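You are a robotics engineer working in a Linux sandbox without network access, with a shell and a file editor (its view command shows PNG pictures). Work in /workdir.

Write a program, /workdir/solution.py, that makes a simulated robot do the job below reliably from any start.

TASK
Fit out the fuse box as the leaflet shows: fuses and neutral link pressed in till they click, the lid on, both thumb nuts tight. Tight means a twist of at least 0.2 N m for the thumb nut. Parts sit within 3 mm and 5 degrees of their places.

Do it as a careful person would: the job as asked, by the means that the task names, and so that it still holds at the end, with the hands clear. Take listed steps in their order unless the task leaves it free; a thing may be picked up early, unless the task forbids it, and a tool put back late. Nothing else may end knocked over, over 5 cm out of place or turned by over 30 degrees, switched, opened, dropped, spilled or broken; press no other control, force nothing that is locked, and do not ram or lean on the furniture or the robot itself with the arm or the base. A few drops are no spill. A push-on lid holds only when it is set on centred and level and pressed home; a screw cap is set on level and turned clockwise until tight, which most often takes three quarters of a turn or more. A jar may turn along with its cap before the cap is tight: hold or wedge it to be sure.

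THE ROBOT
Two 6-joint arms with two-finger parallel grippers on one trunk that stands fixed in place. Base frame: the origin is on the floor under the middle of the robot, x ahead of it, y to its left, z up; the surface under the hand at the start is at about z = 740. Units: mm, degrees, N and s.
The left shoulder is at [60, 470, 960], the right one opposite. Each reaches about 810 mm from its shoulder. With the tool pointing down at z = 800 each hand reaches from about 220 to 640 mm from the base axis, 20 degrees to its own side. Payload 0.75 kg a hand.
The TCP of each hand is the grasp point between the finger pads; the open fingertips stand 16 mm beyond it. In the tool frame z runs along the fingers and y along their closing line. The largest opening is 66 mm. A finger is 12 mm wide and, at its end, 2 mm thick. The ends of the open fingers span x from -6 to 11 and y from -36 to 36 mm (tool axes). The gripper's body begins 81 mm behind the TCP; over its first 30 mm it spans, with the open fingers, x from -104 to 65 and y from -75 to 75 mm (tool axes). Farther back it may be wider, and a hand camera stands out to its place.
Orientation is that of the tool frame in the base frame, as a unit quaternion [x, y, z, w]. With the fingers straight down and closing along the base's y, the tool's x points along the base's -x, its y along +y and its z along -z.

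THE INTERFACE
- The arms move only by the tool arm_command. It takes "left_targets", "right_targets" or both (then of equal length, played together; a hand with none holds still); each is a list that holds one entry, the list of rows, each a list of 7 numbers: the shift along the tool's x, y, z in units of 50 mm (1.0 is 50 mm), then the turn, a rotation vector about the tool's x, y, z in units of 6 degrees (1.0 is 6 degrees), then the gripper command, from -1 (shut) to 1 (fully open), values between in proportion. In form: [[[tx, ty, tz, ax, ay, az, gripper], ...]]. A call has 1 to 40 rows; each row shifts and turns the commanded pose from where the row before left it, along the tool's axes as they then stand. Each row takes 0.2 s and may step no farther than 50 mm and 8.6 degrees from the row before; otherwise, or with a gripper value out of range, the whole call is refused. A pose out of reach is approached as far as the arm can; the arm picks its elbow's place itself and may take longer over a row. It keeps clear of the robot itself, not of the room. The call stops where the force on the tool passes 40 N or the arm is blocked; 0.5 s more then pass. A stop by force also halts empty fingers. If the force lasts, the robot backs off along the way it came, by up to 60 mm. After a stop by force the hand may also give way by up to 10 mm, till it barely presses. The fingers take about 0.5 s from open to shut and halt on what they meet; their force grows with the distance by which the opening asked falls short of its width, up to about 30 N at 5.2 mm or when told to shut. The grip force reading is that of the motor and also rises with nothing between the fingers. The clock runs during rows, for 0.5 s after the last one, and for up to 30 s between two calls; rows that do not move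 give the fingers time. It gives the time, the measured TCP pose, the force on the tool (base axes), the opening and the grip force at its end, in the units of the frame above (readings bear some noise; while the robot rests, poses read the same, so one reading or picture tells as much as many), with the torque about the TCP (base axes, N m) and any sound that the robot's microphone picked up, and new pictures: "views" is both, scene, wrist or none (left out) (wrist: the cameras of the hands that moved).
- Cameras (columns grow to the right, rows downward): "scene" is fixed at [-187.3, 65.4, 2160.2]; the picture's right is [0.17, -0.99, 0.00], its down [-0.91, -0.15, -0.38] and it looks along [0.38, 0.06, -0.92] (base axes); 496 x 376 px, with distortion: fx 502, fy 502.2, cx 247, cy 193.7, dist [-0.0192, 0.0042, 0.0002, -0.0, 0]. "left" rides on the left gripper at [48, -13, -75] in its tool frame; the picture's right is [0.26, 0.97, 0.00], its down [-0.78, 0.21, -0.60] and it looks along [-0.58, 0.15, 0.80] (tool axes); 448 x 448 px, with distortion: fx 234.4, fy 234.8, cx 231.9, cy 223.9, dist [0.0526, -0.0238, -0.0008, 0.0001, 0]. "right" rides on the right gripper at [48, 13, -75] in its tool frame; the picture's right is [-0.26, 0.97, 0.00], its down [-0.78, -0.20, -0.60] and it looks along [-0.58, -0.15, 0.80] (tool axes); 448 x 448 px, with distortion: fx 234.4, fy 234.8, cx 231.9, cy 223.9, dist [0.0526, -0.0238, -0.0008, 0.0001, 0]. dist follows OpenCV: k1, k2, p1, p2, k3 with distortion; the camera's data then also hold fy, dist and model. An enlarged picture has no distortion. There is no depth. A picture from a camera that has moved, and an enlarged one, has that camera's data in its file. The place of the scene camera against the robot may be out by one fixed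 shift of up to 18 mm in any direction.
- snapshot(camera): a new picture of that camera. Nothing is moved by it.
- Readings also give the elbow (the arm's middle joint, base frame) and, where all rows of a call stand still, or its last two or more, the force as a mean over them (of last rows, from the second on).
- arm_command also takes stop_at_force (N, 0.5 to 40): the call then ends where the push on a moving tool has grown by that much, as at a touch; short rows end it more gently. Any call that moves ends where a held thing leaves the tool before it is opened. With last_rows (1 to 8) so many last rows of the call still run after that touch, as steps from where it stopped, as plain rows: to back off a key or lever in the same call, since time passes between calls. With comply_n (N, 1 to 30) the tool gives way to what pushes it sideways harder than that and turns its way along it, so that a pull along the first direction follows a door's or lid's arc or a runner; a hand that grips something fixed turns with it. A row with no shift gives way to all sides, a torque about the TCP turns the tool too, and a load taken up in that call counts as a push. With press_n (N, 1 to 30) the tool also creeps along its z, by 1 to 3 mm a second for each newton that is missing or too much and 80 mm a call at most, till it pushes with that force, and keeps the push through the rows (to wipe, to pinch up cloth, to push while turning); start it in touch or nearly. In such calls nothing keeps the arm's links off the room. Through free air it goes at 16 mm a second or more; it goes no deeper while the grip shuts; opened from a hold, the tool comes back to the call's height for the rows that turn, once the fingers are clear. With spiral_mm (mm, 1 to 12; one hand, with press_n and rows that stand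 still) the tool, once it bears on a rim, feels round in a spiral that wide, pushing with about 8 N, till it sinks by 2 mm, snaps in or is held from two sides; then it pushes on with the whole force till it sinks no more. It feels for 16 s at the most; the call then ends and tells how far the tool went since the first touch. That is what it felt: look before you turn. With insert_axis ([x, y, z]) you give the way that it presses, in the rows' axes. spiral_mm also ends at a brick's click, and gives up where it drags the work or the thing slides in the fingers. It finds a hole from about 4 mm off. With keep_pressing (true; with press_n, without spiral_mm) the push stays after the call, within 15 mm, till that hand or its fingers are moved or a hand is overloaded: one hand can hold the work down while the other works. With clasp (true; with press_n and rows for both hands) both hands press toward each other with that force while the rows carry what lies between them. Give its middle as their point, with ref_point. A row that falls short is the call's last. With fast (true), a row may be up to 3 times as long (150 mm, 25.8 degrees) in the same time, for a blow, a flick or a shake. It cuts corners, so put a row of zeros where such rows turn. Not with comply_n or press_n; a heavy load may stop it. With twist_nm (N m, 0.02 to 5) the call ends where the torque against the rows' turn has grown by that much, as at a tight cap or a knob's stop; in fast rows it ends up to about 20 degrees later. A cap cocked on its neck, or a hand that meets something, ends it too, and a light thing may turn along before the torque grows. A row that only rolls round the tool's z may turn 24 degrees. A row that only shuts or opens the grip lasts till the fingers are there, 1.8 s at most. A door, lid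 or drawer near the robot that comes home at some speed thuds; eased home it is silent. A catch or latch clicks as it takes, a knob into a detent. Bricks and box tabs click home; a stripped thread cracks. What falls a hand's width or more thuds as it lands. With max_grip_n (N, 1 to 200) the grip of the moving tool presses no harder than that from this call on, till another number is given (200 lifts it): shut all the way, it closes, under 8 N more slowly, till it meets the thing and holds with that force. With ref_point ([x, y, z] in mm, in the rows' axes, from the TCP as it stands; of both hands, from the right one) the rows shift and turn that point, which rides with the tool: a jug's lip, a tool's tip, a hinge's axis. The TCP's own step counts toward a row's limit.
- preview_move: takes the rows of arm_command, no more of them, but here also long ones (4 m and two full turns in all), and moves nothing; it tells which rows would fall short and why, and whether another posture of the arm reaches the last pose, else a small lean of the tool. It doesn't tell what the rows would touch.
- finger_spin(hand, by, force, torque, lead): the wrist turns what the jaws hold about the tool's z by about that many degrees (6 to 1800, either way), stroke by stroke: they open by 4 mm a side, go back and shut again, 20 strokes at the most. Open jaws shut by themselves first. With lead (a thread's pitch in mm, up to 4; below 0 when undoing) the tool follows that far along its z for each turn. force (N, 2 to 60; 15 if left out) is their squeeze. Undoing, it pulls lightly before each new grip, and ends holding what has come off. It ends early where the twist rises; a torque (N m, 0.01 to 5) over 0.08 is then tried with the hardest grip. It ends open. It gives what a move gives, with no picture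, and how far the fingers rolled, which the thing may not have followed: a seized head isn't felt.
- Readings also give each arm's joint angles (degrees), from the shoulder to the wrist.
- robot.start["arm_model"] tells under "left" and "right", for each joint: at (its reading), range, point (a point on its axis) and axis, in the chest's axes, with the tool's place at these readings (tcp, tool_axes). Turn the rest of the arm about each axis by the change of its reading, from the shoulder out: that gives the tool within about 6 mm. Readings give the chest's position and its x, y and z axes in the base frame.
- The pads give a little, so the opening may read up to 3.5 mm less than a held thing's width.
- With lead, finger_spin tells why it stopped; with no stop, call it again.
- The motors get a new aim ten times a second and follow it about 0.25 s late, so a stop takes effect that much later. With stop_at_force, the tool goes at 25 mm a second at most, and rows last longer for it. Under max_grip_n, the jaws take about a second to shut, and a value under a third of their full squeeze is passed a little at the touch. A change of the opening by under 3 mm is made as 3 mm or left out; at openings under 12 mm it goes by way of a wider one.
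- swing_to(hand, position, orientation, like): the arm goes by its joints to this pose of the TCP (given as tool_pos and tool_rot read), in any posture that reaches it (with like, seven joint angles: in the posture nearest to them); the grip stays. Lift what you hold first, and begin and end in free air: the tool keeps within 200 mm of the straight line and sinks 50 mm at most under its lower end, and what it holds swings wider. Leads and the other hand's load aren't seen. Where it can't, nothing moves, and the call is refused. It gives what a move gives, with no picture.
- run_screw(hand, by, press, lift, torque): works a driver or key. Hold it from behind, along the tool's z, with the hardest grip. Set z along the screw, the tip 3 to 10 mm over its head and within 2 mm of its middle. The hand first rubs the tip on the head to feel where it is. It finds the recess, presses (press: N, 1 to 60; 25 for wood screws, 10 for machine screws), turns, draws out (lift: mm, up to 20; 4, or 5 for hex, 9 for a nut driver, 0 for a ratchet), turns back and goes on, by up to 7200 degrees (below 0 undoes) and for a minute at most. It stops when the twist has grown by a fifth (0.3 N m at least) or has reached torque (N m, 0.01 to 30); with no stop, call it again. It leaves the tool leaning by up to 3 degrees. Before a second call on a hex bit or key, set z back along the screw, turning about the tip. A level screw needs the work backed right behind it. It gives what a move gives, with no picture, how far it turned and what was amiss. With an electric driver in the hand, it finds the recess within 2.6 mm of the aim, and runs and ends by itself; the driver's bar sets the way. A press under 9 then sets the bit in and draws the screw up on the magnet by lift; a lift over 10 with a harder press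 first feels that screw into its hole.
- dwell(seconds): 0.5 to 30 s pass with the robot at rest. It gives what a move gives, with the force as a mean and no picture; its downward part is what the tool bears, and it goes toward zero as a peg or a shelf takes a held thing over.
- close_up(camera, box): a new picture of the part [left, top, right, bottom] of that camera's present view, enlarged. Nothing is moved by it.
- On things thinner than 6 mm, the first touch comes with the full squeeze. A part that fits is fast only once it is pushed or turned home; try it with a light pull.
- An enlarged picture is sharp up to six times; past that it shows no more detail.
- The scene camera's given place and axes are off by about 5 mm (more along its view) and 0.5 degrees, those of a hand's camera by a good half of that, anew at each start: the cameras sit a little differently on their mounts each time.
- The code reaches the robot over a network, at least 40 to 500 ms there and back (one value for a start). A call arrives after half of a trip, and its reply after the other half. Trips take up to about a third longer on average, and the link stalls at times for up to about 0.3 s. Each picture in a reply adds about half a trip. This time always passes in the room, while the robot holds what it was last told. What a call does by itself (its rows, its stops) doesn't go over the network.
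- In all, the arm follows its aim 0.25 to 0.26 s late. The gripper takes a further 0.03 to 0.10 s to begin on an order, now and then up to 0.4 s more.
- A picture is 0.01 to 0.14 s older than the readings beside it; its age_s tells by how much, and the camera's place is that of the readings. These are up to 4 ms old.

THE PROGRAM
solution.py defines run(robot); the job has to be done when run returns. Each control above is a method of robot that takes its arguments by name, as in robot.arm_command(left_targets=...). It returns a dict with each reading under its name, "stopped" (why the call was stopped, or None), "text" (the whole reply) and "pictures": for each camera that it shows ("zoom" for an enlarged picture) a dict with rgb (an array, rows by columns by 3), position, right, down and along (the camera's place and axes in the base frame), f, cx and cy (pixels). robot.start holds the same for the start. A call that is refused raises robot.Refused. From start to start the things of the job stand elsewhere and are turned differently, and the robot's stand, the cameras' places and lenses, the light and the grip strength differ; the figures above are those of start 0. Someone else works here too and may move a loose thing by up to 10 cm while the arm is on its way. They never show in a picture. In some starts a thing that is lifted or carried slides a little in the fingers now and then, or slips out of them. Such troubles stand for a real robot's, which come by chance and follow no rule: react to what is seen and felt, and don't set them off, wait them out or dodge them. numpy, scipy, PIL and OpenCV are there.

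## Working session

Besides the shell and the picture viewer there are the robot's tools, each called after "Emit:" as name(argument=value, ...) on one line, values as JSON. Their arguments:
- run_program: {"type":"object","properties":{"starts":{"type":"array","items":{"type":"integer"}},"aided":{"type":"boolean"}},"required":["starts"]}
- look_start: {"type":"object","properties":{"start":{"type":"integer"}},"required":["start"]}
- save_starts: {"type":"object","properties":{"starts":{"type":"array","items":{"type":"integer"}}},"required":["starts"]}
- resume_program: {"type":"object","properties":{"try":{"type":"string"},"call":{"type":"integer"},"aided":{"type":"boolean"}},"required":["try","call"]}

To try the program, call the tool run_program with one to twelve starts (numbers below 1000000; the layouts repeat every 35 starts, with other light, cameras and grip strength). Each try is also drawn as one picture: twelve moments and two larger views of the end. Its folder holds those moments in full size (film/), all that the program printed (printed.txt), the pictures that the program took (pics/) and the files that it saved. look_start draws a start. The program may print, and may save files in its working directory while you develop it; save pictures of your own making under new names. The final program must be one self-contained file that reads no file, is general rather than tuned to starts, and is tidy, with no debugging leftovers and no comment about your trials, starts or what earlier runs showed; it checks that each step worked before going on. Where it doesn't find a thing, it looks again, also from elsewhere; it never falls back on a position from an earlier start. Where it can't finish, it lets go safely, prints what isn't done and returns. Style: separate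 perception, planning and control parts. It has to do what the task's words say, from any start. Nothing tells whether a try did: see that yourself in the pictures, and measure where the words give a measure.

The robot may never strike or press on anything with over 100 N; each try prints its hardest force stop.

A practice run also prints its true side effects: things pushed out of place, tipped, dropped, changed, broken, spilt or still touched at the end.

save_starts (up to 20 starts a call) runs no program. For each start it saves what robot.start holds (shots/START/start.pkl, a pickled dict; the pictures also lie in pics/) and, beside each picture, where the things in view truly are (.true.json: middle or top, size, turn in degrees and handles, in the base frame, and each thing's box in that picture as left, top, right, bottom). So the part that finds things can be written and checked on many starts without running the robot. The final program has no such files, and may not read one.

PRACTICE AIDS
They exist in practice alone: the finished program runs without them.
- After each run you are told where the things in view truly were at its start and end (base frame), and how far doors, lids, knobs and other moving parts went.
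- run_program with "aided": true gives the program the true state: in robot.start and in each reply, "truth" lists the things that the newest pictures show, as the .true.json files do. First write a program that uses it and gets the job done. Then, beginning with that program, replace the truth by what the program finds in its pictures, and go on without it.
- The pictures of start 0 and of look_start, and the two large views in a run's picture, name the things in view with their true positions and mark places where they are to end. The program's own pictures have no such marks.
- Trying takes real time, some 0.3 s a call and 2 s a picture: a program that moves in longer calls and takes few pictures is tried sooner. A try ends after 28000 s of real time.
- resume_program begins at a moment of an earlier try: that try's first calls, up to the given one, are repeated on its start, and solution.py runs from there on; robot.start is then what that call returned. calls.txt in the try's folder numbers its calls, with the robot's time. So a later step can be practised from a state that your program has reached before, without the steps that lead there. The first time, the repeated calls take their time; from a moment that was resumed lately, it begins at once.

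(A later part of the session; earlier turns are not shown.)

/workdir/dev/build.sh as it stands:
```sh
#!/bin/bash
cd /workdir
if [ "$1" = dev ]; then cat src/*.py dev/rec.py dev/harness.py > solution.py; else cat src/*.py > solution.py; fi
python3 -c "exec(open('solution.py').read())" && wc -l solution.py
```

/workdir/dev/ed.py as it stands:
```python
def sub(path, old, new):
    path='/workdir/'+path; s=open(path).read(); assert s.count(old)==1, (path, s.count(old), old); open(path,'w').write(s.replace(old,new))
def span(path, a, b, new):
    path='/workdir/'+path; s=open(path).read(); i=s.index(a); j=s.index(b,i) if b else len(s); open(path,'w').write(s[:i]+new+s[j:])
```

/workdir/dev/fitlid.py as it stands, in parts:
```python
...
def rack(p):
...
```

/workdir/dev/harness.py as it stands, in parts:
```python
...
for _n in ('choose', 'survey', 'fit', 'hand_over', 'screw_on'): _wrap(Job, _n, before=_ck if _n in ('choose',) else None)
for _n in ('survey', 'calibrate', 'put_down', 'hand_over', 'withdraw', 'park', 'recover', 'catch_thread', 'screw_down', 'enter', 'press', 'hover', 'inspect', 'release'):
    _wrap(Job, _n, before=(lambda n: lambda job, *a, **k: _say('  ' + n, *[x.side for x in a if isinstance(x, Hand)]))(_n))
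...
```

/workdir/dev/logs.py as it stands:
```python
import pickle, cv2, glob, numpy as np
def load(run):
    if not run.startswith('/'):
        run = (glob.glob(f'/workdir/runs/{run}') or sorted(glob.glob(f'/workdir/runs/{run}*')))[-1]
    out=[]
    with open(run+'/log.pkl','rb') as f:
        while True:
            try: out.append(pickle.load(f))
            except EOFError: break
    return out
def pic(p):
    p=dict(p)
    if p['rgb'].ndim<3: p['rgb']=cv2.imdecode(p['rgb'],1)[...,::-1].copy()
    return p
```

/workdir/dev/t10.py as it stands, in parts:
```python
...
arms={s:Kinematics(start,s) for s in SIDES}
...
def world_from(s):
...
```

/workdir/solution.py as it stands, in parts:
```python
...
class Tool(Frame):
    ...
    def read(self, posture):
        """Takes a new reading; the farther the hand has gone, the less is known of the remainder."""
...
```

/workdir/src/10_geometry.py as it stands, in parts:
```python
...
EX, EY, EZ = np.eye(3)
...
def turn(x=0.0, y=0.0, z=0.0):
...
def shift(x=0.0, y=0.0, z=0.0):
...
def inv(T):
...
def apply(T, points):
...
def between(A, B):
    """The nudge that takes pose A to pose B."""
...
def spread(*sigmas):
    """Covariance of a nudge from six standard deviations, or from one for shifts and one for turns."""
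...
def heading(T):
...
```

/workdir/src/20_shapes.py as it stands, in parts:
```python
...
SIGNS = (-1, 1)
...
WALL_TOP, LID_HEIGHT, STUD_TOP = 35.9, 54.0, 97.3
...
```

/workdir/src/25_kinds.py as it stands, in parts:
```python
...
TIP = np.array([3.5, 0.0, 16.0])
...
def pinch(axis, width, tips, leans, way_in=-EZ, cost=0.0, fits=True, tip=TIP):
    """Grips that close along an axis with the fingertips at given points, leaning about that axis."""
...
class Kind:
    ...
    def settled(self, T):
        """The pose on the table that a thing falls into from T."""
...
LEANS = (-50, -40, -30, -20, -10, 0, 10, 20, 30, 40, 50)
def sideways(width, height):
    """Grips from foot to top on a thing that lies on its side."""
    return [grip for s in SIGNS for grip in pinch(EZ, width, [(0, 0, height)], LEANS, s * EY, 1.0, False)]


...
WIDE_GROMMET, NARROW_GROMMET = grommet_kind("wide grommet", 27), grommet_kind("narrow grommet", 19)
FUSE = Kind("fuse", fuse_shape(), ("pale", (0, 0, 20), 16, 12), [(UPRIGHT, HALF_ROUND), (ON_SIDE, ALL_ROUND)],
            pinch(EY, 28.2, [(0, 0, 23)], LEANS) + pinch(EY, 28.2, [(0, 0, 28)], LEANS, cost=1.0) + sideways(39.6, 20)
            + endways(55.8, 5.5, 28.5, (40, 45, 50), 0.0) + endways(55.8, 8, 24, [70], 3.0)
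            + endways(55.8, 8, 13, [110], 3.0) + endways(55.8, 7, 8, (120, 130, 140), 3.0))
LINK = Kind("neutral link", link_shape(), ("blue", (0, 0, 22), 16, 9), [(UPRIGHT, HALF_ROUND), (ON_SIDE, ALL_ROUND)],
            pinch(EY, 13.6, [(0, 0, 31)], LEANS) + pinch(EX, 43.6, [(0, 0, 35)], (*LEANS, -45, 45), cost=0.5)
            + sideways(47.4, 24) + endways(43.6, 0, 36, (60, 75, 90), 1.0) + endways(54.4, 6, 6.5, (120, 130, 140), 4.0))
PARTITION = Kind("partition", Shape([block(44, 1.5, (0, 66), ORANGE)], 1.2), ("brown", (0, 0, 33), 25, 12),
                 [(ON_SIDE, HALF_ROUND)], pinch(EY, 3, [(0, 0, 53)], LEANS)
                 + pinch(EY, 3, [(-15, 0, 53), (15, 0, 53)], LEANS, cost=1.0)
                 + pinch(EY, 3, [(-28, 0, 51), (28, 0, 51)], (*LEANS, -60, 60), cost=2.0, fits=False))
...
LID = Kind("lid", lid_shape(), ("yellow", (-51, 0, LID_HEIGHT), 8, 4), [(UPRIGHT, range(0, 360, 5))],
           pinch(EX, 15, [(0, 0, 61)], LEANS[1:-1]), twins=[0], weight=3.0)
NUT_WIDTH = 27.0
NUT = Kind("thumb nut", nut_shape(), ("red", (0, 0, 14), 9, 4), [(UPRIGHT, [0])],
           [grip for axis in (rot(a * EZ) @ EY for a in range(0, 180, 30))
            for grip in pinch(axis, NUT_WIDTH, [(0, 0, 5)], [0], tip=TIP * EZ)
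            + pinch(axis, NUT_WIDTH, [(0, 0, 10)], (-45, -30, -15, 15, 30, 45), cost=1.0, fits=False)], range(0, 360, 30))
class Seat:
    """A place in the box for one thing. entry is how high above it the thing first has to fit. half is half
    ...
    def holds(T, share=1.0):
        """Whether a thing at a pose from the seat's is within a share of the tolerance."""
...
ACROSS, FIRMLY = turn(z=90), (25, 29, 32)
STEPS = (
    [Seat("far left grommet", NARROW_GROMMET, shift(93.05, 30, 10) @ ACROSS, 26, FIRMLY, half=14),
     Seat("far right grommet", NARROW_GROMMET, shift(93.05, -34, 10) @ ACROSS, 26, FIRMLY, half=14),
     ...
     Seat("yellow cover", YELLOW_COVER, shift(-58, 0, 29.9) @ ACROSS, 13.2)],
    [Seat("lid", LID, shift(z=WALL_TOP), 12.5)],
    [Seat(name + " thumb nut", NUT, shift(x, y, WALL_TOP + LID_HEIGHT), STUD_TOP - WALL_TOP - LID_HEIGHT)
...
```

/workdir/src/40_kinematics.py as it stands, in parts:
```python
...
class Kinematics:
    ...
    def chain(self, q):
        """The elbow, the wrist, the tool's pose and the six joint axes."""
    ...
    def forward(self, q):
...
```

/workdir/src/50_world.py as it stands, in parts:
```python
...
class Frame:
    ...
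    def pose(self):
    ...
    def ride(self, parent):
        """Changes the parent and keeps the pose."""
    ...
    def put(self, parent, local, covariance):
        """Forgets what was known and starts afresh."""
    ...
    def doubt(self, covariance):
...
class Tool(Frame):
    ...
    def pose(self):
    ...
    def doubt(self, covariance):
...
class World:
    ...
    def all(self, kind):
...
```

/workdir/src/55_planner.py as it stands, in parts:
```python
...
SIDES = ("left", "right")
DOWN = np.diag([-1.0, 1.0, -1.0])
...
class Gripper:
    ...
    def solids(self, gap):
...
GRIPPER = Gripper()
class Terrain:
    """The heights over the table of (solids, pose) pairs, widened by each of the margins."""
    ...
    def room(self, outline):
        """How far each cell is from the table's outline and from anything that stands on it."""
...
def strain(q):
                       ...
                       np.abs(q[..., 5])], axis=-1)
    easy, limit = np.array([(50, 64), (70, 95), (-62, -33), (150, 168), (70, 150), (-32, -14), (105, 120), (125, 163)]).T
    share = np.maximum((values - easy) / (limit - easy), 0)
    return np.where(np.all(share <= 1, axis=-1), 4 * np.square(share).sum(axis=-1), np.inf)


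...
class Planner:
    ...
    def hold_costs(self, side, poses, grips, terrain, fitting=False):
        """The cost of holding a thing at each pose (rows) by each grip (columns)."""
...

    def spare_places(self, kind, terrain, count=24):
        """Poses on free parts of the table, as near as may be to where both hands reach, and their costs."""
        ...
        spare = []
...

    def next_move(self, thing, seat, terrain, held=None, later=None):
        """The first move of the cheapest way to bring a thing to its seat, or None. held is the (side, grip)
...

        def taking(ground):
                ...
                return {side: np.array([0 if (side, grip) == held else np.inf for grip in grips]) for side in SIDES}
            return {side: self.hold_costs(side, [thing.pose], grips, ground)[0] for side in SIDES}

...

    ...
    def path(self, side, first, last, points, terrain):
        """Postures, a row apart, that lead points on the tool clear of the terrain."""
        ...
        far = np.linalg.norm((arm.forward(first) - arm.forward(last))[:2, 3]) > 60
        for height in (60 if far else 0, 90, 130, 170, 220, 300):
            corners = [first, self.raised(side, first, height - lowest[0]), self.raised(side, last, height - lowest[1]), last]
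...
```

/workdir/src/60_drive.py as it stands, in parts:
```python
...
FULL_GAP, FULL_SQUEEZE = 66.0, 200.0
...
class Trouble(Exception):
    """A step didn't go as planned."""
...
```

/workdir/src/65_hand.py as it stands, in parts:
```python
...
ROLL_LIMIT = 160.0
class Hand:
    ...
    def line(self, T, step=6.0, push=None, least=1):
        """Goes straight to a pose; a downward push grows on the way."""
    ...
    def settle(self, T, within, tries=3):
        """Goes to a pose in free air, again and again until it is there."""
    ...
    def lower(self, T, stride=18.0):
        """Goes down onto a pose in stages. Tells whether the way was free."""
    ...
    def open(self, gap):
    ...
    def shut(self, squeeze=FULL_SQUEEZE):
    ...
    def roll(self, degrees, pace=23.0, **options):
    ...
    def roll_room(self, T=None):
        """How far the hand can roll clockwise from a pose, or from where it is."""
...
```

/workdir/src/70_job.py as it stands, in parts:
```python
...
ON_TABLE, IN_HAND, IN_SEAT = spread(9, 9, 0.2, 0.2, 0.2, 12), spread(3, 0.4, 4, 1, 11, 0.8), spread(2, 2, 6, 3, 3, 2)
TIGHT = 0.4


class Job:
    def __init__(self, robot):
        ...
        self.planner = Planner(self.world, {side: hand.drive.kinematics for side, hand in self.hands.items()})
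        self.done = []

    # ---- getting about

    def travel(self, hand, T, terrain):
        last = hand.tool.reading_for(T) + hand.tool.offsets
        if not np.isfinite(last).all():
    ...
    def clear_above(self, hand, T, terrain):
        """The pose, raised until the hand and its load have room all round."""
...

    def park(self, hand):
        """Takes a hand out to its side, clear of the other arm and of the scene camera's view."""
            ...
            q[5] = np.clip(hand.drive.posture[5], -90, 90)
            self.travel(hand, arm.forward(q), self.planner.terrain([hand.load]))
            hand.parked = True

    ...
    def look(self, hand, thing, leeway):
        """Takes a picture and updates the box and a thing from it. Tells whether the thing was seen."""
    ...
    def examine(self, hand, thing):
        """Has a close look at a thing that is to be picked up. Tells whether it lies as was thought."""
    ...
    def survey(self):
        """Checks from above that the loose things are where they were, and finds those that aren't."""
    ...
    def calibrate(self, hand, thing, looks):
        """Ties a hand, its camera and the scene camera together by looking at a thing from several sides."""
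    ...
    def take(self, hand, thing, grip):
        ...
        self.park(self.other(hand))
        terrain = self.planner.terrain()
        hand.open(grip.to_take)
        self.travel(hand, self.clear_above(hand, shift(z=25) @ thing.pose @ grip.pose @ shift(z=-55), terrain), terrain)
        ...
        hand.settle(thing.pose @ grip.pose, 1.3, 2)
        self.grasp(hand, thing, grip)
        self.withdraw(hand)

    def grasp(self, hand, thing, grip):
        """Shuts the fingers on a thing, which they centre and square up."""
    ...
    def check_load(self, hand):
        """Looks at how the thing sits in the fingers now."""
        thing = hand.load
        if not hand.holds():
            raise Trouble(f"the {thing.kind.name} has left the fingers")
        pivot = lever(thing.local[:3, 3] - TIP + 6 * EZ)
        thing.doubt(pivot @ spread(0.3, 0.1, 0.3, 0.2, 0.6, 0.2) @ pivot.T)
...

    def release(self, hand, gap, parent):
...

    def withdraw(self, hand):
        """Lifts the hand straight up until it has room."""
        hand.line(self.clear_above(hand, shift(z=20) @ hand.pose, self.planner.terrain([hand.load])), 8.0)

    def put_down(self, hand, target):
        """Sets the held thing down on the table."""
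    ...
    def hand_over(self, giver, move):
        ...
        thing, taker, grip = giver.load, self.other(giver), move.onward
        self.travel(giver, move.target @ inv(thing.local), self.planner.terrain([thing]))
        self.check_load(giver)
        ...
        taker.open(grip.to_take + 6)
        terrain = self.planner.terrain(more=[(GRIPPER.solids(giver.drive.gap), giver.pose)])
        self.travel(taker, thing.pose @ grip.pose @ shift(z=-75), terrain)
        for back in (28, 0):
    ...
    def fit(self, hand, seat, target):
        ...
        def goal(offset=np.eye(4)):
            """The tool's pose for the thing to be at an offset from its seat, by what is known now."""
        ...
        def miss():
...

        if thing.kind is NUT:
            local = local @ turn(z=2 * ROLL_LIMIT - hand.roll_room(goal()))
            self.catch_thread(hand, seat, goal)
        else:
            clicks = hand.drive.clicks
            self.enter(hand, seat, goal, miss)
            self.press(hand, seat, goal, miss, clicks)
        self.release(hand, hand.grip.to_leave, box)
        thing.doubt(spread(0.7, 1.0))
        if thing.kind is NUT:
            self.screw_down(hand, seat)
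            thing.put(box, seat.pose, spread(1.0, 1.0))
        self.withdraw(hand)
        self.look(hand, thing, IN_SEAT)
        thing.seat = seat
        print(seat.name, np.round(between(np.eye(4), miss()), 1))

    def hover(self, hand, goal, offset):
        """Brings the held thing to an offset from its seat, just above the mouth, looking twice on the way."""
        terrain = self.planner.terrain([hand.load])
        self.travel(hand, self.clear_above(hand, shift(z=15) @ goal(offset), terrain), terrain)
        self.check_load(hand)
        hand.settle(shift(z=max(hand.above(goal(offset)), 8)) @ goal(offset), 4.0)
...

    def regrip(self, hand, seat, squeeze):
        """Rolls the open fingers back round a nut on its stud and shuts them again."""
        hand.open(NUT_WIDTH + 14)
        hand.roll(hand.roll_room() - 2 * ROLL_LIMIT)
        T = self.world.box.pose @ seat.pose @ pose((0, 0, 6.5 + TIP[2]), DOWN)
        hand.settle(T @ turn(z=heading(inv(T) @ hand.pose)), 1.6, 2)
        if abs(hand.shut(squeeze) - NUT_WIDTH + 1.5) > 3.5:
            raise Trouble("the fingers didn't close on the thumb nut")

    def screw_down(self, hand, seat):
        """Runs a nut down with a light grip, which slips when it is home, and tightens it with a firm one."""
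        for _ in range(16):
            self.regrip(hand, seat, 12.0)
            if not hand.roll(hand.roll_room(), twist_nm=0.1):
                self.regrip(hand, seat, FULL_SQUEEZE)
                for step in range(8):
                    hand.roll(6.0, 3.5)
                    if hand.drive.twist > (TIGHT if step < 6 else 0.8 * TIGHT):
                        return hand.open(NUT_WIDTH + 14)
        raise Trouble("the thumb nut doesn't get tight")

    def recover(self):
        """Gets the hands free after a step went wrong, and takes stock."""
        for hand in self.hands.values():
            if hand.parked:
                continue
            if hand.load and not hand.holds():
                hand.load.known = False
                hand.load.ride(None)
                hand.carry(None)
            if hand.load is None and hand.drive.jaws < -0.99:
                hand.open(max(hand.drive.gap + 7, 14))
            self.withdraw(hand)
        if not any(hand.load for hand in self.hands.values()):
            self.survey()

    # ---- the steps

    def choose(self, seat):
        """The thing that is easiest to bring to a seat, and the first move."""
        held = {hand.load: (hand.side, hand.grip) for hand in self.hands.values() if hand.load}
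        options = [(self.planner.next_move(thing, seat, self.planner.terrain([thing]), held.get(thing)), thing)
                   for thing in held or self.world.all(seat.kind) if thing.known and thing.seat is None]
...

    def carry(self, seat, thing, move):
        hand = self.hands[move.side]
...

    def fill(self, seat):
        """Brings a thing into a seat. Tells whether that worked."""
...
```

```bash
cd /workdir/dev && python3 - <<'E'
from ed import *
P='src/55_planner.py'
sub(P,'''    easy, limit = np.array([(50, 64), (70, 95), (-62, -33), (150, 168), (70, 150), (-32, -14), (105, 120), (125, 163)]).T
    share = np.maximum((values - easy) / (limit - easy), 0)
    return np.where(np.all(share <= 1, axis=-1), 4 * np.square(share).sum(axis=-1), np.inf)''',
'''    easy, hard, limit = np.array([(50, 64, 66.5), (70, 95, 95), (-62, -33, -30), (150, 168, 168), (70, 150, 150),
                                  (-32, -14, -12), (105, 120, 120), (125, 163, 163)]).T
    share = np.maximum((values - easy) / (hard - easy), 0)
    return np.where(np.all(values <= limit, axis=-1), 4 * np.square(share).sum(axis=-1), np.inf)''')
sub(P,'''    def spare_places(self''','''    def approaches(self, side, thing, grips, terrain):
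        """The cost of picking a thing up by each grip, and the tool's pose for it in the thing's frame.
        A small thing on the table may be approached askew, as the closing fingers square it up."""
        middle = apply(thing.pose, thing.shape.centre)
        skews = np.array((0, -14, 14) if thing.parent is None and thing.shape.radius < 60 else (0,))
        poses = np.array([shift(*middle) @ turn(z=skew) @ shift(*-middle) @ thing.pose for skew in skews])
        costs = self.hold_costs(side, poses, grips, terrain) + 0.4 * np.abs(skews)[:, None]
        return costs.min(axis=0), inv(thing.pose) @ poses[costs.argmin(axis=0)] @ np.array([grip.pose for grip in grips])

    def spare_places(self''')
sub(P,'''self.hold_costs(side, [thing.pose], grips, ground)[0] for side in SIDES}''','''self.approaches(side, thing, grips, ground)[0] for side in SIDES}''')
sub(P,'''(60 if far else 0, 90, 130, 170, 220, 300)''','''(0, 60, 100, 130, 170, 220, 300)[2 * int(far):]''')
K='src/25_kinds.py'
sub(K,'''    return [grip for s in SIGNS for grip in pinch(EZ, width, [(0, 0, height)], LEANS, s * EY, 1.0, False)]''',
'''    return [grip for s in SIGNS for x in (0, -10, 10)
            for grip in pinch(EZ, width, [(x, 0, height)], np.sign(s * x) * np.arange(30, 51, 5) if x else LEANS,
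                              s * EY, 2.5 if x else 1.0, False)]''')
E
python3 - <<'E'
import sys; sys.path.insert(0,'/workdir/dev')
from core import *
for g in sideways(39.6,20):
    if g.cost>2: print(g.pose[:3,3], g.pose[:3,2], apply(g.pose,TIP))
E
```

```text
[-14.97  15.61  20.  ] [ 0.5  -0.87  0.  ] [-10.   0.  20.]
[-21.03  12.11  20.  ] [ 0.5  -0.87  0.  ] [-10.   0.  20.]
[-16.31  15.11  20.  ] [ 0.57 -0.82  0.  ] [-10.   0.  20.]
[-22.04  11.1   20.  ] [ 0.57 -0.82  0.  ] [-10.   0.  20.]
[-17.6   14.51  20.  ] [ 0.64 -0.77  0.  ] [-10.   0.  20.]
[-22.97  10.01  20.  ] [ 0.64 -0.77  0.  ] [-10.   0.  20.]
[-18.84  13.79  20.  ] [ 0.71 -0.71  0.  ] [-10.   0.  20.]
[-23.79   8.84  20.  ] [ 0.71 -0.71  0.  ] [-10.   0.  20.]
[-20.01  12.97  20.  ] [ 0.77 -0.64  0.  ] [-10.   0.  20.]
[-24.51   7.6   20.  ] [ 0.77 -0.64  0.  ] [-10.   0.  20.]
[21.03 12.11 20.  ] [-0.5  -0.87  0.  ] [10.  0. 20.]
[14.97 15.61 20.  ] [-0.5  -0.87  0.  ] [10.  0. 20.]
[22.04 11.1  20.  ] [-0.57 -0.82  0.  ] [10.  0. 20.]
[16.31 15.11 20.  ] [-0.57 -0.82  0.  ] [10.  0. 20.]
[22.97 10.01 20.  ] [-0.64 -0.77  0.  ] [10.  0. 20.]
[17.6  14.51 20.  ] [-0.64 -0.77  0.  ] [10.  0. 20.]
[23.79  8.84 20.  ] [-0.71 -0.71  0.  ] [10.  0. 20.]
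[18.84 13.79 20.  ] [-0.71 -0.71  0.  ] [10.  0. 20.]
[24.51  7.6  20.  ] [-0.77 -0.64  0.  ] [10.  0. 20.]
[20.01 12.97 20.  ] [-0.77 -0.64  0.  ] [10.  0. 20.]
[-21.03 -12.11  20.  ] [0.5  0.87 0.  ] [-10.   0.  20.]
[-14.97 -15.61  20.  ] [0.5  0.87 0.  ] [-10.   0.  20.]
[-22.04 -11.1   20.  ] [0.57 0.82 0.  ] [-10.   0.  20.]
[-16.31 -15.11  20.  ] [0.57 0.82 0.  ] [-10.   0.  20.]
[-22.97 -10.01  20.  ] [0.64 0.77 0.  ] [-10.   0.  20.]
[-17.6  -14.51  20.  ] [0.64 0.77 0.  ] [-10.   0.  20.]
[-23.79  -8.84  20.  ] [0.71 0.71 0.  ] [-10.   0.  20.]
[-18.84 -13.79  20.  ] [0.71 0.71 0.  ] [-10.   0.  20.]
[-24.51  -7.6   20.  ] [0.77 0.64 0.  ] [-10.   0.  20.]
[-20.01 -12.97  20.  ] [0.77 0.64 0.  ] [-10.   0.  20.]
[ 14.97 -15.61  20.  ] [-0.5   0.87  0.  ] [10.  0. 20.]
[ 21.03 -12.11  20.  ] [-0.5   0.87  0.  ] [10.  0. 20.]
[ 16.31 -15.11  20.  ] [-0.57  0.82  0.  ] [10.  0. 20.]
[ 22.04 -11.1   20.  ] [-0.57  0.82  0.  ] [10.  0. 20.]
[ 17.6  -14.51  20.  ] [-0.64  0.77  0.  ] [10.  0. 20.]
[ 22.97 -10.01  20.  ] [-0.64  0.77  0.  ] [10.  0. 20.]
[ 18.84 -13.79  20.  ] [-0.71  0.71  0.  ] [10.  0. 20.]
[23.79 -8.84 20.  ] [-0.71  0.71  0.  ] [10.  0. 20.]
[ 20.01 -12.97  20.  ] [-0.77  0.64  0.  ] [10.  0. 20.]
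[24.51 -7.6  20.  ] [-0.77  0.64  0.  ] [10.  0. 20.]
```

```bash
cd /workdir/dev && python3 - <<'E'
from ed import *
J='src/70_job.py'
sub(J,'''        self.done = []

    # ---- getting about

    def travel(self, hand, T, terrain):
        last''','''        self.done, self.upset = [], False

    # ---- getting about

    def terrain(self, hand):
        """What a hand and its load have to keep clear of."""
        other = self.other(hand)
        return self.planner.terrain([hand.load], [] if other.parked else [(GRIPPER.solids(other.drive.gap), other.pose)])

    def travel(self, hand, T, terrain):
        last''')
sub(J,'''            self.travel(hand, arm.forward(q), self.planner.terrain([hand.load]))''','''            self.travel(hand, arm.forward(q), self.terrain(hand))''')
sub(J,'''    def park(self, hand):''','''    def go_above(self, hand, T):
        terrain = self.terrain(hand)
        self.travel(hand, self.clear_above(hand, T, terrain), terrain)

    def withdraw(self, hand):
        """Lifts the hand straight up until it has room."""
        hand.line(self.clear_above(hand, shift(z=20) @ hand.pose, self.planner.terrain([hand.load])), 8.0)

    def park(self, hand):''')
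sub(J,'''    def withdraw(self, hand):
        """Lifts the hand straight up until it has room."""
        hand.line(self.clear_above(hand, shift(z=20) @ hand.pose, self.planner.terrain([hand.load])), 8.0)

    def put_down''','''    def put_down''')
span(J,'''        terrain = self.planner.terrain()
        hand.open(grip.to_take)''','''        self.grasp(hand, thing, grip)''','''        approach = self.planner.approaches(hand.side, thing, [grip], self.planner.terrain([thing]))[1][0]
        hand.open(grip.to_take)
        self.go_above(hand, shift(z=25) @ thing.pose @ approach @ shift(z=-55))
        if not self.examine(hand, thing):
            return
        top = apply(thing.pose, thing.shape.points)[:, 2].max()
        rise = top + 9 - apply(thing.pose @ approach, TIP)[2]
        hand.line(shift(z=rise) @ thing.pose @ approach, 12.0)
        if not self.examine(hand, thing):
            return self.withdraw(hand)
        hand.settle(shift(z=rise) @ thing.pose @ approach, 2.0)
        if not hand.lower(thing.pose @ approach):
            raise Trouble(f"something is in the way of the fingers at the {thing.kind.name}")
        hand.settle(thing.pose @ approach, 1.3, 2)
''')
E
cat ed.py; sed -n 118,150p ../src/70_job.py
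```

```text
def sub(path, old, new):
    path='/workdir/'+path; s=open(path).read(); assert s.count(old)==1, (path, s.count(old), old); open(path,'w').write(s.replace(old,new))
def span(path, a, b, new):
    path='/workdir/'+path; s=open(path).read(); i=s.index(a); j=s.index(b,i) if b else len(s); open(path,'w').write(s[:i]+new+s[j:])
            world.table = apply(top.pose, corners)[:, :2].astype(np.float32)

    def calibrate(self, hand, thing, looks):
        """Ties a hand, its camera and the scene camera together by looking at a thing from several sides."""
        self.park(self.other(hand))
        terrain, rolls = self.planner.terrain(), []
        for T in self.planner.viewpoints(hand.side, hand.mount, apply(thing.pose, thing.shape.centre), 270, terrain):
            roll = hand.tool.reading_for(T)[5]
            if len(rolls) < looks and all(abs(roll - other) > 70 for other in rolls):
                rolls.append(roll)
                hand.open(FULL_GAP - 15 * len(rolls))
                self.travel(hand, T, terrain)
                view, fingers = hand.picture(), hand.fingers()
                fit = self.world.match(view, hand.camera, hand.tool, fingers[0], ())
                if fit.support > SEEN:
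                    self.world.accept(view, hand.camera, hand.tool, fingers[0], fit)
                self.world.observe(view, hand.camera, thing, [hand.fingers()])
                for near in self.world.things:
                    if near.known and near is not thing and near.kind is not LEAFLET:
                        self.world.observe(view, hand.camera, near, [hand.fingers()])

    # ---- handling

    def take(self, hand, thing, grip):
        """Picks a thing up. Returns with an empty hand if it doesn't lie as the plan supposed."""
        self.park(self.other(hand))
        approach = self.planner.approaches(hand.side, thing, [grip], self.planner.terrain([thing]))[1][0]
        hand.open(grip.to_take)
        self.go_above(hand, shift(z=25) @ thing.pose @ approach @ shift(z=-55))
        if not self.examine(hand, thing):
            return
        top = apply(thing.pose, thing.shape.points)[:, 2].max()
        rise = top + 9 - apply(thing.pose @ approach, TIP)[2]
```

```bash
cd /workdir/dev && python3 - <<'E'
from ed import *
J='src/70_job.py'
sub(J,'''        thing = hand.load
        terrain = self.planner.terrain([thing])
        self.travel(hand, self.clear_above(hand, shift(z=30) @ target @ inv(thing.local), terrain), terrain)
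''','''        thing = hand.load
        self.go_above(hand, shift(z=30) @ target @ inv(thing.local))
''')
sub(J,'''move.target @ inv(thing.local), self.planner.terrain([thing]))''','''move.target @ inv(thing.local), self.terrain(giver))''')
sub(J,'''        terrain = self.planner.terrain(more=[(GRIPPER.solids(giver.drive.gap), giver.pose)])
        self.travel(taker, thing.pose @ grip.pose @ shift(z=-75), terrain)''','''        self.travel(taker, thing.pose @ grip.pose @ shift(z=-75), self.terrain(taker))''')
sub(J,'''        terrain = self.planner.terrain([hand.load])
        self.travel(hand, self.clear_above(hand, shift(z=15) @ goal(offset), terrain), terrain)
''','''        self.go_above(hand, shift(z=15) @ goal(offset))
''')
span(J,'''        if thing.kind is NUT:
            local = local''','''    def hover(''','''        if thing.kind is NUT:
            local = local @ turn(z=2 * ROLL_LIMIT - hand.roll_room(goal()))
            self.catch_thread(hand, seat, goal)
            self.release(hand, hand.grip.to_take, box)
        else:
            clicks = hand.drive.clicks
            self.enter(hand, seat, goal, miss)
            self.press(hand, seat, goal, miss, clicks)
            self.release(hand, hand.grip.to_leave, box)
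            thing.doubt(spread(0.7, 1.0))
            self.withdraw(hand)
            seen = self.look(hand, thing, IN_SEAT)
            print(seat.name, seen, np.round(between(np.eye(4), miss()), 1))
            if not seat.clicks and (seen is False or not seat.holds(miss())):
                raise Trouble(f"the {thing.kind.name} doesn't sit in its place")
        thing.seat = seat

''')
span(J,'''    def regrip(''','''    def recover(''','''    def regrip(self, hand, seat, squeeze):
        """Rolls the open fingers back round a nut on its stud and shuts them again."""
        hand.open(NUT_WIDTH + 14)
        hand.roll(hand.roll_room() - 2 * ROLL_LIMIT)
        T = self.world.box.pose @ seat.pose @ ROUND_NUT
        hand.settle(T @ turn(z=heading(inv(T) @ hand.pose)), 1.6, 2)
        if abs(hand.shut(squeeze) - NUT_WIDTH + 1.5) > 3.5:
            raise Trouble("the fingers didn't close on the thumb nut")

    def screw_down(self, hand, seat):
        """Runs a nut down with a light grip, which slips when it is home, and tightens it with a firm one."""
        for _ in range(16):
            self.regrip(hand, seat, 12.0)
            if not hand.roll(hand.roll_room(), twist_nm=0.1):
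                self.regrip(hand, seat, FULL_SQUEEZE)
                for step in range(8):
                    hand.roll(6.0, 3.5)
                    if hand.drive.twist > (TIGHT if step < 6 else 0.8 * TIGHT):
                        return
        raise Trouble("the thumb nut doesn't get tight")

    def tighten(self, nut):
        """Screws a nut that has caught on its stud all the way down."""
        seat, T = nut.seat, self.world.box.pose @ nut.seat.pose @ ROUND_NUT
        hand = min(self.hands.values(), key=lambda h: (h.parked, np.linalg.norm(h.drive.kinematics.shoulder - T[:3, 3])))
        if hand.parked:
            hand.open(NUT_WIDTH + 14)
            self.go_above(hand, shift(z=30) @ T @ turn(z=hand.roll_room(T) - 2 * ROLL_LIMIT))
            if not self.look(hand, nut, IN_SEAT):
                self.lose(nut)
                raise Trouble("the thumb nut has come off")
        self.screw_down(hand, seat)
        hand.open(NUT_WIDTH + 14)
        nut.put(self.world.box, seat.pose, spread(1.0, 1.0))
        self.withdraw(hand)
        seen = self.look(hand, nut, IN_SEAT)
        print(seat.name, seen, np.round(between(seat.pose, nut.local), 1))

    @staticmethod
    def lose(thing):
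        thing.known, thing.seat = False, None
        thing.ride(None)

''')
sub(J,'''                hand.load.known = False
                hand.load.ride(None)
''','''                self.lose(hand.load)
''')
sub(J,'''TIGHT = 0.4
''','''ROUND_NUT, TIGHT = pose((0, 0, 6.5 + TIP[2]), DOWN), 0.4
''')
span(J,'''    def fill(self''',None,'''    def advance(self, seat):
        """Makes the next move toward filling a seat. Tells whether it is done."""
        for thing in self.world.things:
            if thing.seat is seat:
                if thing.kind is NUT:
                    self.tighten(thing)
                return True
        self.carry(seat, *self.choose(seat))
        return False

    def ready_nuts(self):
        """Moves a nut that the lid would be in the way of. Tells whether there was none."""
        world, planner = self.world, self.planner
        lidded = [(LID.shape.solids, world.box.pose @ LID_SEAT.pose)]
        for nut, seat in zip(world.all(NUT), STEPS[-1]):
            if nut.known and self.held().keys() <= {nut}:
                later = planner.terrain([nut, *world.all(LID)], lidded)
                early = planner.next_move(nut, seat, planner.terrain([nut]), self.held().get(nut), later)
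                late = planner.next_move(nut, seat, later)
                if early and not early.final and (self.held() or late is None or early.cost < late.cost - 3):
                    self.carry(seat, early, nut)
                    return False
        return True

    def persist(self, name, step):
        """Repeats a step until it is done, and recovers from trouble in between. Tells whether it got done."""
        setbacks = 0
        for _ in range(16):
            try:
                if self.upset:
                    self.recover()
                self.upset = False
                if step():
                    return True
            except Trouble as trouble:
                print(f"{name}: {trouble}")
                setbacks, self.upset = setbacks + 1, True
                if setbacks > 5:
                    break
        return False

    def get_ready(self):
        """Finds the things and tunes both hands to the pictures."""
        self.survey()
        if not (self.world.rack.known and self.world.box.known):
            raise Trouble("the fuse box or the rack isn't to be seen")
        self.calibrate(self.hands["right"], self.world.rack, 2)
        self.calibrate(self.hands["left"], self.world.box, 3)
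        return True

    def let_go(self):
        """Puts down whatever is still held and takes the hands away."""
        for thing, (side, grip) in self.held().items():
            self.put_down(self.hands[side], self.planner.resting_place(side, thing, grip))
        for hand in self.hands.values():
            self.park(hand)
        return True

    def work(self):
        seats = list(itertools.chain(*STEPS))
        if self.world.table is not None or self.persist("getting ready", self.get_ready):
            for seat in seats:
                if seat in self.done:
                    continue
                if seat is LID_SEAT:
                    self.persist("thumb nuts", self.ready_nuts)
                if not self.persist(seat.name, lambda: self.advance(seat)):
                    break
                self.done.append(seat)
        self.persist("letting go", self.let_go)
        left = [seat.name for seat in seats if seat not in self.done]
        print("Not done: " + ", ".join(left) if left else "The fuse box is fitted out.")


def run(robot):
    Job(robot).work()
''')
sub(J,'''    def choose(self, seat):
        """The thing that is easiest to bring to a seat, and the first move."""
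        held = {hand.load: (hand.side, hand.grip) for hand in self.hands.values() if hand.load}
''','''    def held(self):
        return {hand.load: (hand.side, hand.grip) for hand in self.hands.values() if hand.load}

    def choose(self, seat):
        """The first move for the thing that is easiest to bring to a seat, and that thing."""
        held = self.held()
''')
sub(J,'''    def carry(self, seat, thing, move):''','''    def carry(self, seat, move, thing):''')
sub(J,'''        if not any(hand.load for hand in self.hands.values()):''','''        if not self.held():''')
K='src/25_kinds.py'
sub(K,'''    [Seat("lid", LID, shift(z=WALL_TOP), 12.5)],''','''    [LID_SEAT],''')
sub(K,'''STEPS = (
''','''LID_SEAT = Seat("lid", LID, shift(z=WALL_TOP), 12.5)
STEPS = (
''')
P='src/55_planner.py'
sub(P,'''    def next_move(self''','''    def resting_place(self, side, thing, grip):
        """A pose on the table at which a held thing can be left."""
        terrain = self.terrain([thing])
        places, costs = self.spare_places(thing.kind, terrain)
        costs = costs + self.hold_costs(side, places, [grip], terrain)[:, 0]
        if not np.isfinite(costs).any():
            raise Trouble(f"there is no place to put the {thing.kind.name} down")
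        return places[costs.argmin()]

    def next_move(self''')
E
cat > t13.py <<'E'
from t10 import *
rng=np.random.default_rng(int(sys.argv[1])); res=[]
Ws={s:world_from(s) for s in range(20)}
t0=time.time()
while time.time()-t0<float(sys.argv[2]):
    s=int(rng.integers(20)); W=Ws[s]; P=Planner(W,arms)
    kind=[FUSE,FUSE,FUSE,LINK,NUT,NUT,NARROW_GROMMET,WIDE_GROMMET][rng.integers(8)]
    t=W.all(kind)[0]; old=t.pose
    room=P.terrain([t]).room(W.table)
    for _ in range(1000):
        p=np.array([rng.uniform(230,700),rng.uniform(-380,430)])
        d=min(np.linalg.norm(p-a.shoulder[:2]) for a in arms.values())
        if float(sys.argv[3])<d<720 and room[tuple((p-Terrain.CORNER).astype(int))]>kind.shape.radius+18: break
    R=turn(z=rng.uniform(0,360))@kind.rests[-1 if rng.random()<0.75 else 0][0]; m=apply(R,kind.shape.centre)
    t.put(None,kind.settled(shift(p[0]-m[0],p[1]-m[1],740)@R),spread(1,1))
    order=sum(STEPS,[]); seat=[x for x in order if x.kind is kind][0]
    gone=[x for x in W.things if x.kind in [y.kind for y in order[:order.index(seat)]] and x.kind is not LID and x is not t]
    more=[(PARTITION.shape.solids,W.box.pose@x.pose) for x in STEPS[2]] if kind is NUT else []
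    m=P.next_move(t,seat,P.terrain([t]+gone,more))
    res.append((d,m is not None))
    if m is None: print('FAIL',s,kind.name,p.round(),round(d),'yaw %.0f'%heading(R),'up' if R[2,2]>0.5 else 'side',flush=True)
    t.put(None,old,spread(1,1))
res=np.array(res)
for a in range(0,720,20):
    k=(res[:,0]>=a)&(res[:,0]<a+20)
    if k.any(): print(a,k.sum(),res[k,1].mean().round(2),end=' | ')
E
(python3 t13.py 1 150 600 > ../tmp/t13a.txt &) ; python3 t10.py 3 9 14 18 2 4; sleep 70; cat ../tmp/t13a.txt
```

```text
3 box y 250 32s 24 moves far left g:L8(0,-0) far right g:L10(-10,-10) near g:L11(-10,-10) fuse L1:R52(-35,-35)>R24(-45,45)>L8(0,-0) fuse L2:L34(-10,-10)>R23(40,-50)>L10(-10,-10) fuse L3:L22(-45,45)>L10(-10,-10) link:R31(-40,50)>L8(0,-0) p 1:L14(20,20) p 2:L19(20,20) p 3:R30(-50,-30)^L14(40,20) green:L8(10,10) yellow:L16(-20,-20) lid:L8(-0,-0) far nut:R22(-0,0)>L11(0,-0) near nut:R22(-0,0)>L11(0,-0)
9 box y 250 39s 23 moves far left g:L10(-10,-10) far right g:L11(20,20) near g:L9(10,10) fuse L1:L14(20,20) fuse L2:R41(-30,-30)>R22(45,-45)>L10(-10,-10) fuse L3:L27(-40,50)>L10(-10,-10) link:L34(-10,-10)>L21(-50,40) p 1:L14(20,20) p 2:L19(20,20) p 3:R30(-50,-30)^L14(40,20) green:L8(10,10) yellow:R17(-0,0)>L9(-10,-10) lid:L8(-0,0) far nut:R23(15,15)>L11(0,0) near nut:L22(15,15)>L11(0,0)
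14 box y 250 34s 24 moves far left g:L9(-0,-0) far right g:L9(-10,-10) near g:L23(-0,0)>L8(0,0) fuse L1:R33(20,20)>R22(-45,45)>L9(10,10) fuse L2:L11(0,-0) fuse L3:L32(10,10)>R22(45,-45)>L10(0,-0) link:R24(-40,50)>L8(0,-0) p 1:L14(20,20) p 2:L21(20,20) p 3:R30(-50,-30)^L15(40,20) green:L8(10,10) yellow:L12(-30,-30) lid:L8(-0,0) far nut:R22(-15,-15)>L11(0,-0) near nut:R36(-45,-45)>L11(0,0)
18 box y 300 32s 25 moves far left g:L27(-20,-20)>L8(0,0) far right g:L17(20,20) near g:L25(20,20)>L8(0,0) fuse L1:L54(-20,-20)>L29(-50,40)>L9(10,10) fuse L2:R33(0,0)>R22(45,-45)>L10(10,10) fuse L3:L33(0,0)>R22(45,-45)>L10(0,0) link:R30(0,0)>L19(-45,45) p 1:L10(0,0) p 2:L11(0,0) p 3:L14(20,20) green:L13(20,20) yellow:L13(-30,-30) lid:L8(0,0) far nut:L20(0,0) near nut:L25(-15,-15)>L11(0,0)
2 box y 200 22s 24 moves far left g:L26(30,30) far right g:L14(10,10) near g:L9(-10,-10) fuse L1:R21(-45,45)>L9(-10,-10) fuse L2:R33(-0,0)>R22(45,-45)>L10(0,0) fuse L3:R22(45,-45)>L10(0,0) link:R22(40,-50)>L8(0,0) p 1:L20(20,20) p 2:R30(50,40)^L15(30,20) p 3:R30(-50,-30)^L15(40,20) green:L9(10,10) yellow:R17(0,0)>L8(10,10) lid:L8(0,0) far nut:R24(-30,-30)>L11(0,-0) near nut:L14(-0,0)
4 box y 200 13s 25 moves far left g:L9(0,0) far right g:L11(-20,-20) near g:L27(-20,-20)>L8(0,0) fuse L1:R31(0,0)>R21(40,-50)>L8(0,0) fuse L2:R22(40,-50)>L10(0,0) fuse L3:R24(-40,50)>L10(0,0) link:R28(30,-60)>L8(0,0) p 1:L21(20,20) p 2:R30(50,40)^L15(30,20) p 3:R30(-50,-30)^L15(40,20) green:L8(10,10) yellow:R17(0,0)>L9(-10,-10) lid:L8(0,0) far nut:L12(0,0) near nut:R26(-30,-30)>L11(0,0)
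600 22 1.0 | 620 10 1.0 | 640 14 1.0 | 660 15 1.0 | 680 5 1.0 | 700 6 1.0 | 
```

```bash
cd /workdir/dev && python3 - <<'E'
from ed import *
J='src/70_job.py'
sub(J,'''            if not seat.clicks and (seen is False or not seat.holds(miss())):
                raise''','''            if not seat.clicks and (seen is False or not seat.holds(miss())):
                if seen is False and thing.kind is not PARTITION:
                    self.lose(thing)
                raise''')
sub('dev/harness.py',"'hover', 'inspect', 'release')","'hover', 'inspect', 'release', 'tighten', 'let_go', 'ready_nuts')")
E
echo '{}' > cfg.json && ./build.sh dev && python3 -m pyflakes ../solution.py 2>/dev/null | head; python3 -c "
import ast;ast.parse(open('/workdir/solution.py').read())"
```

```text
2283 solution.py
```

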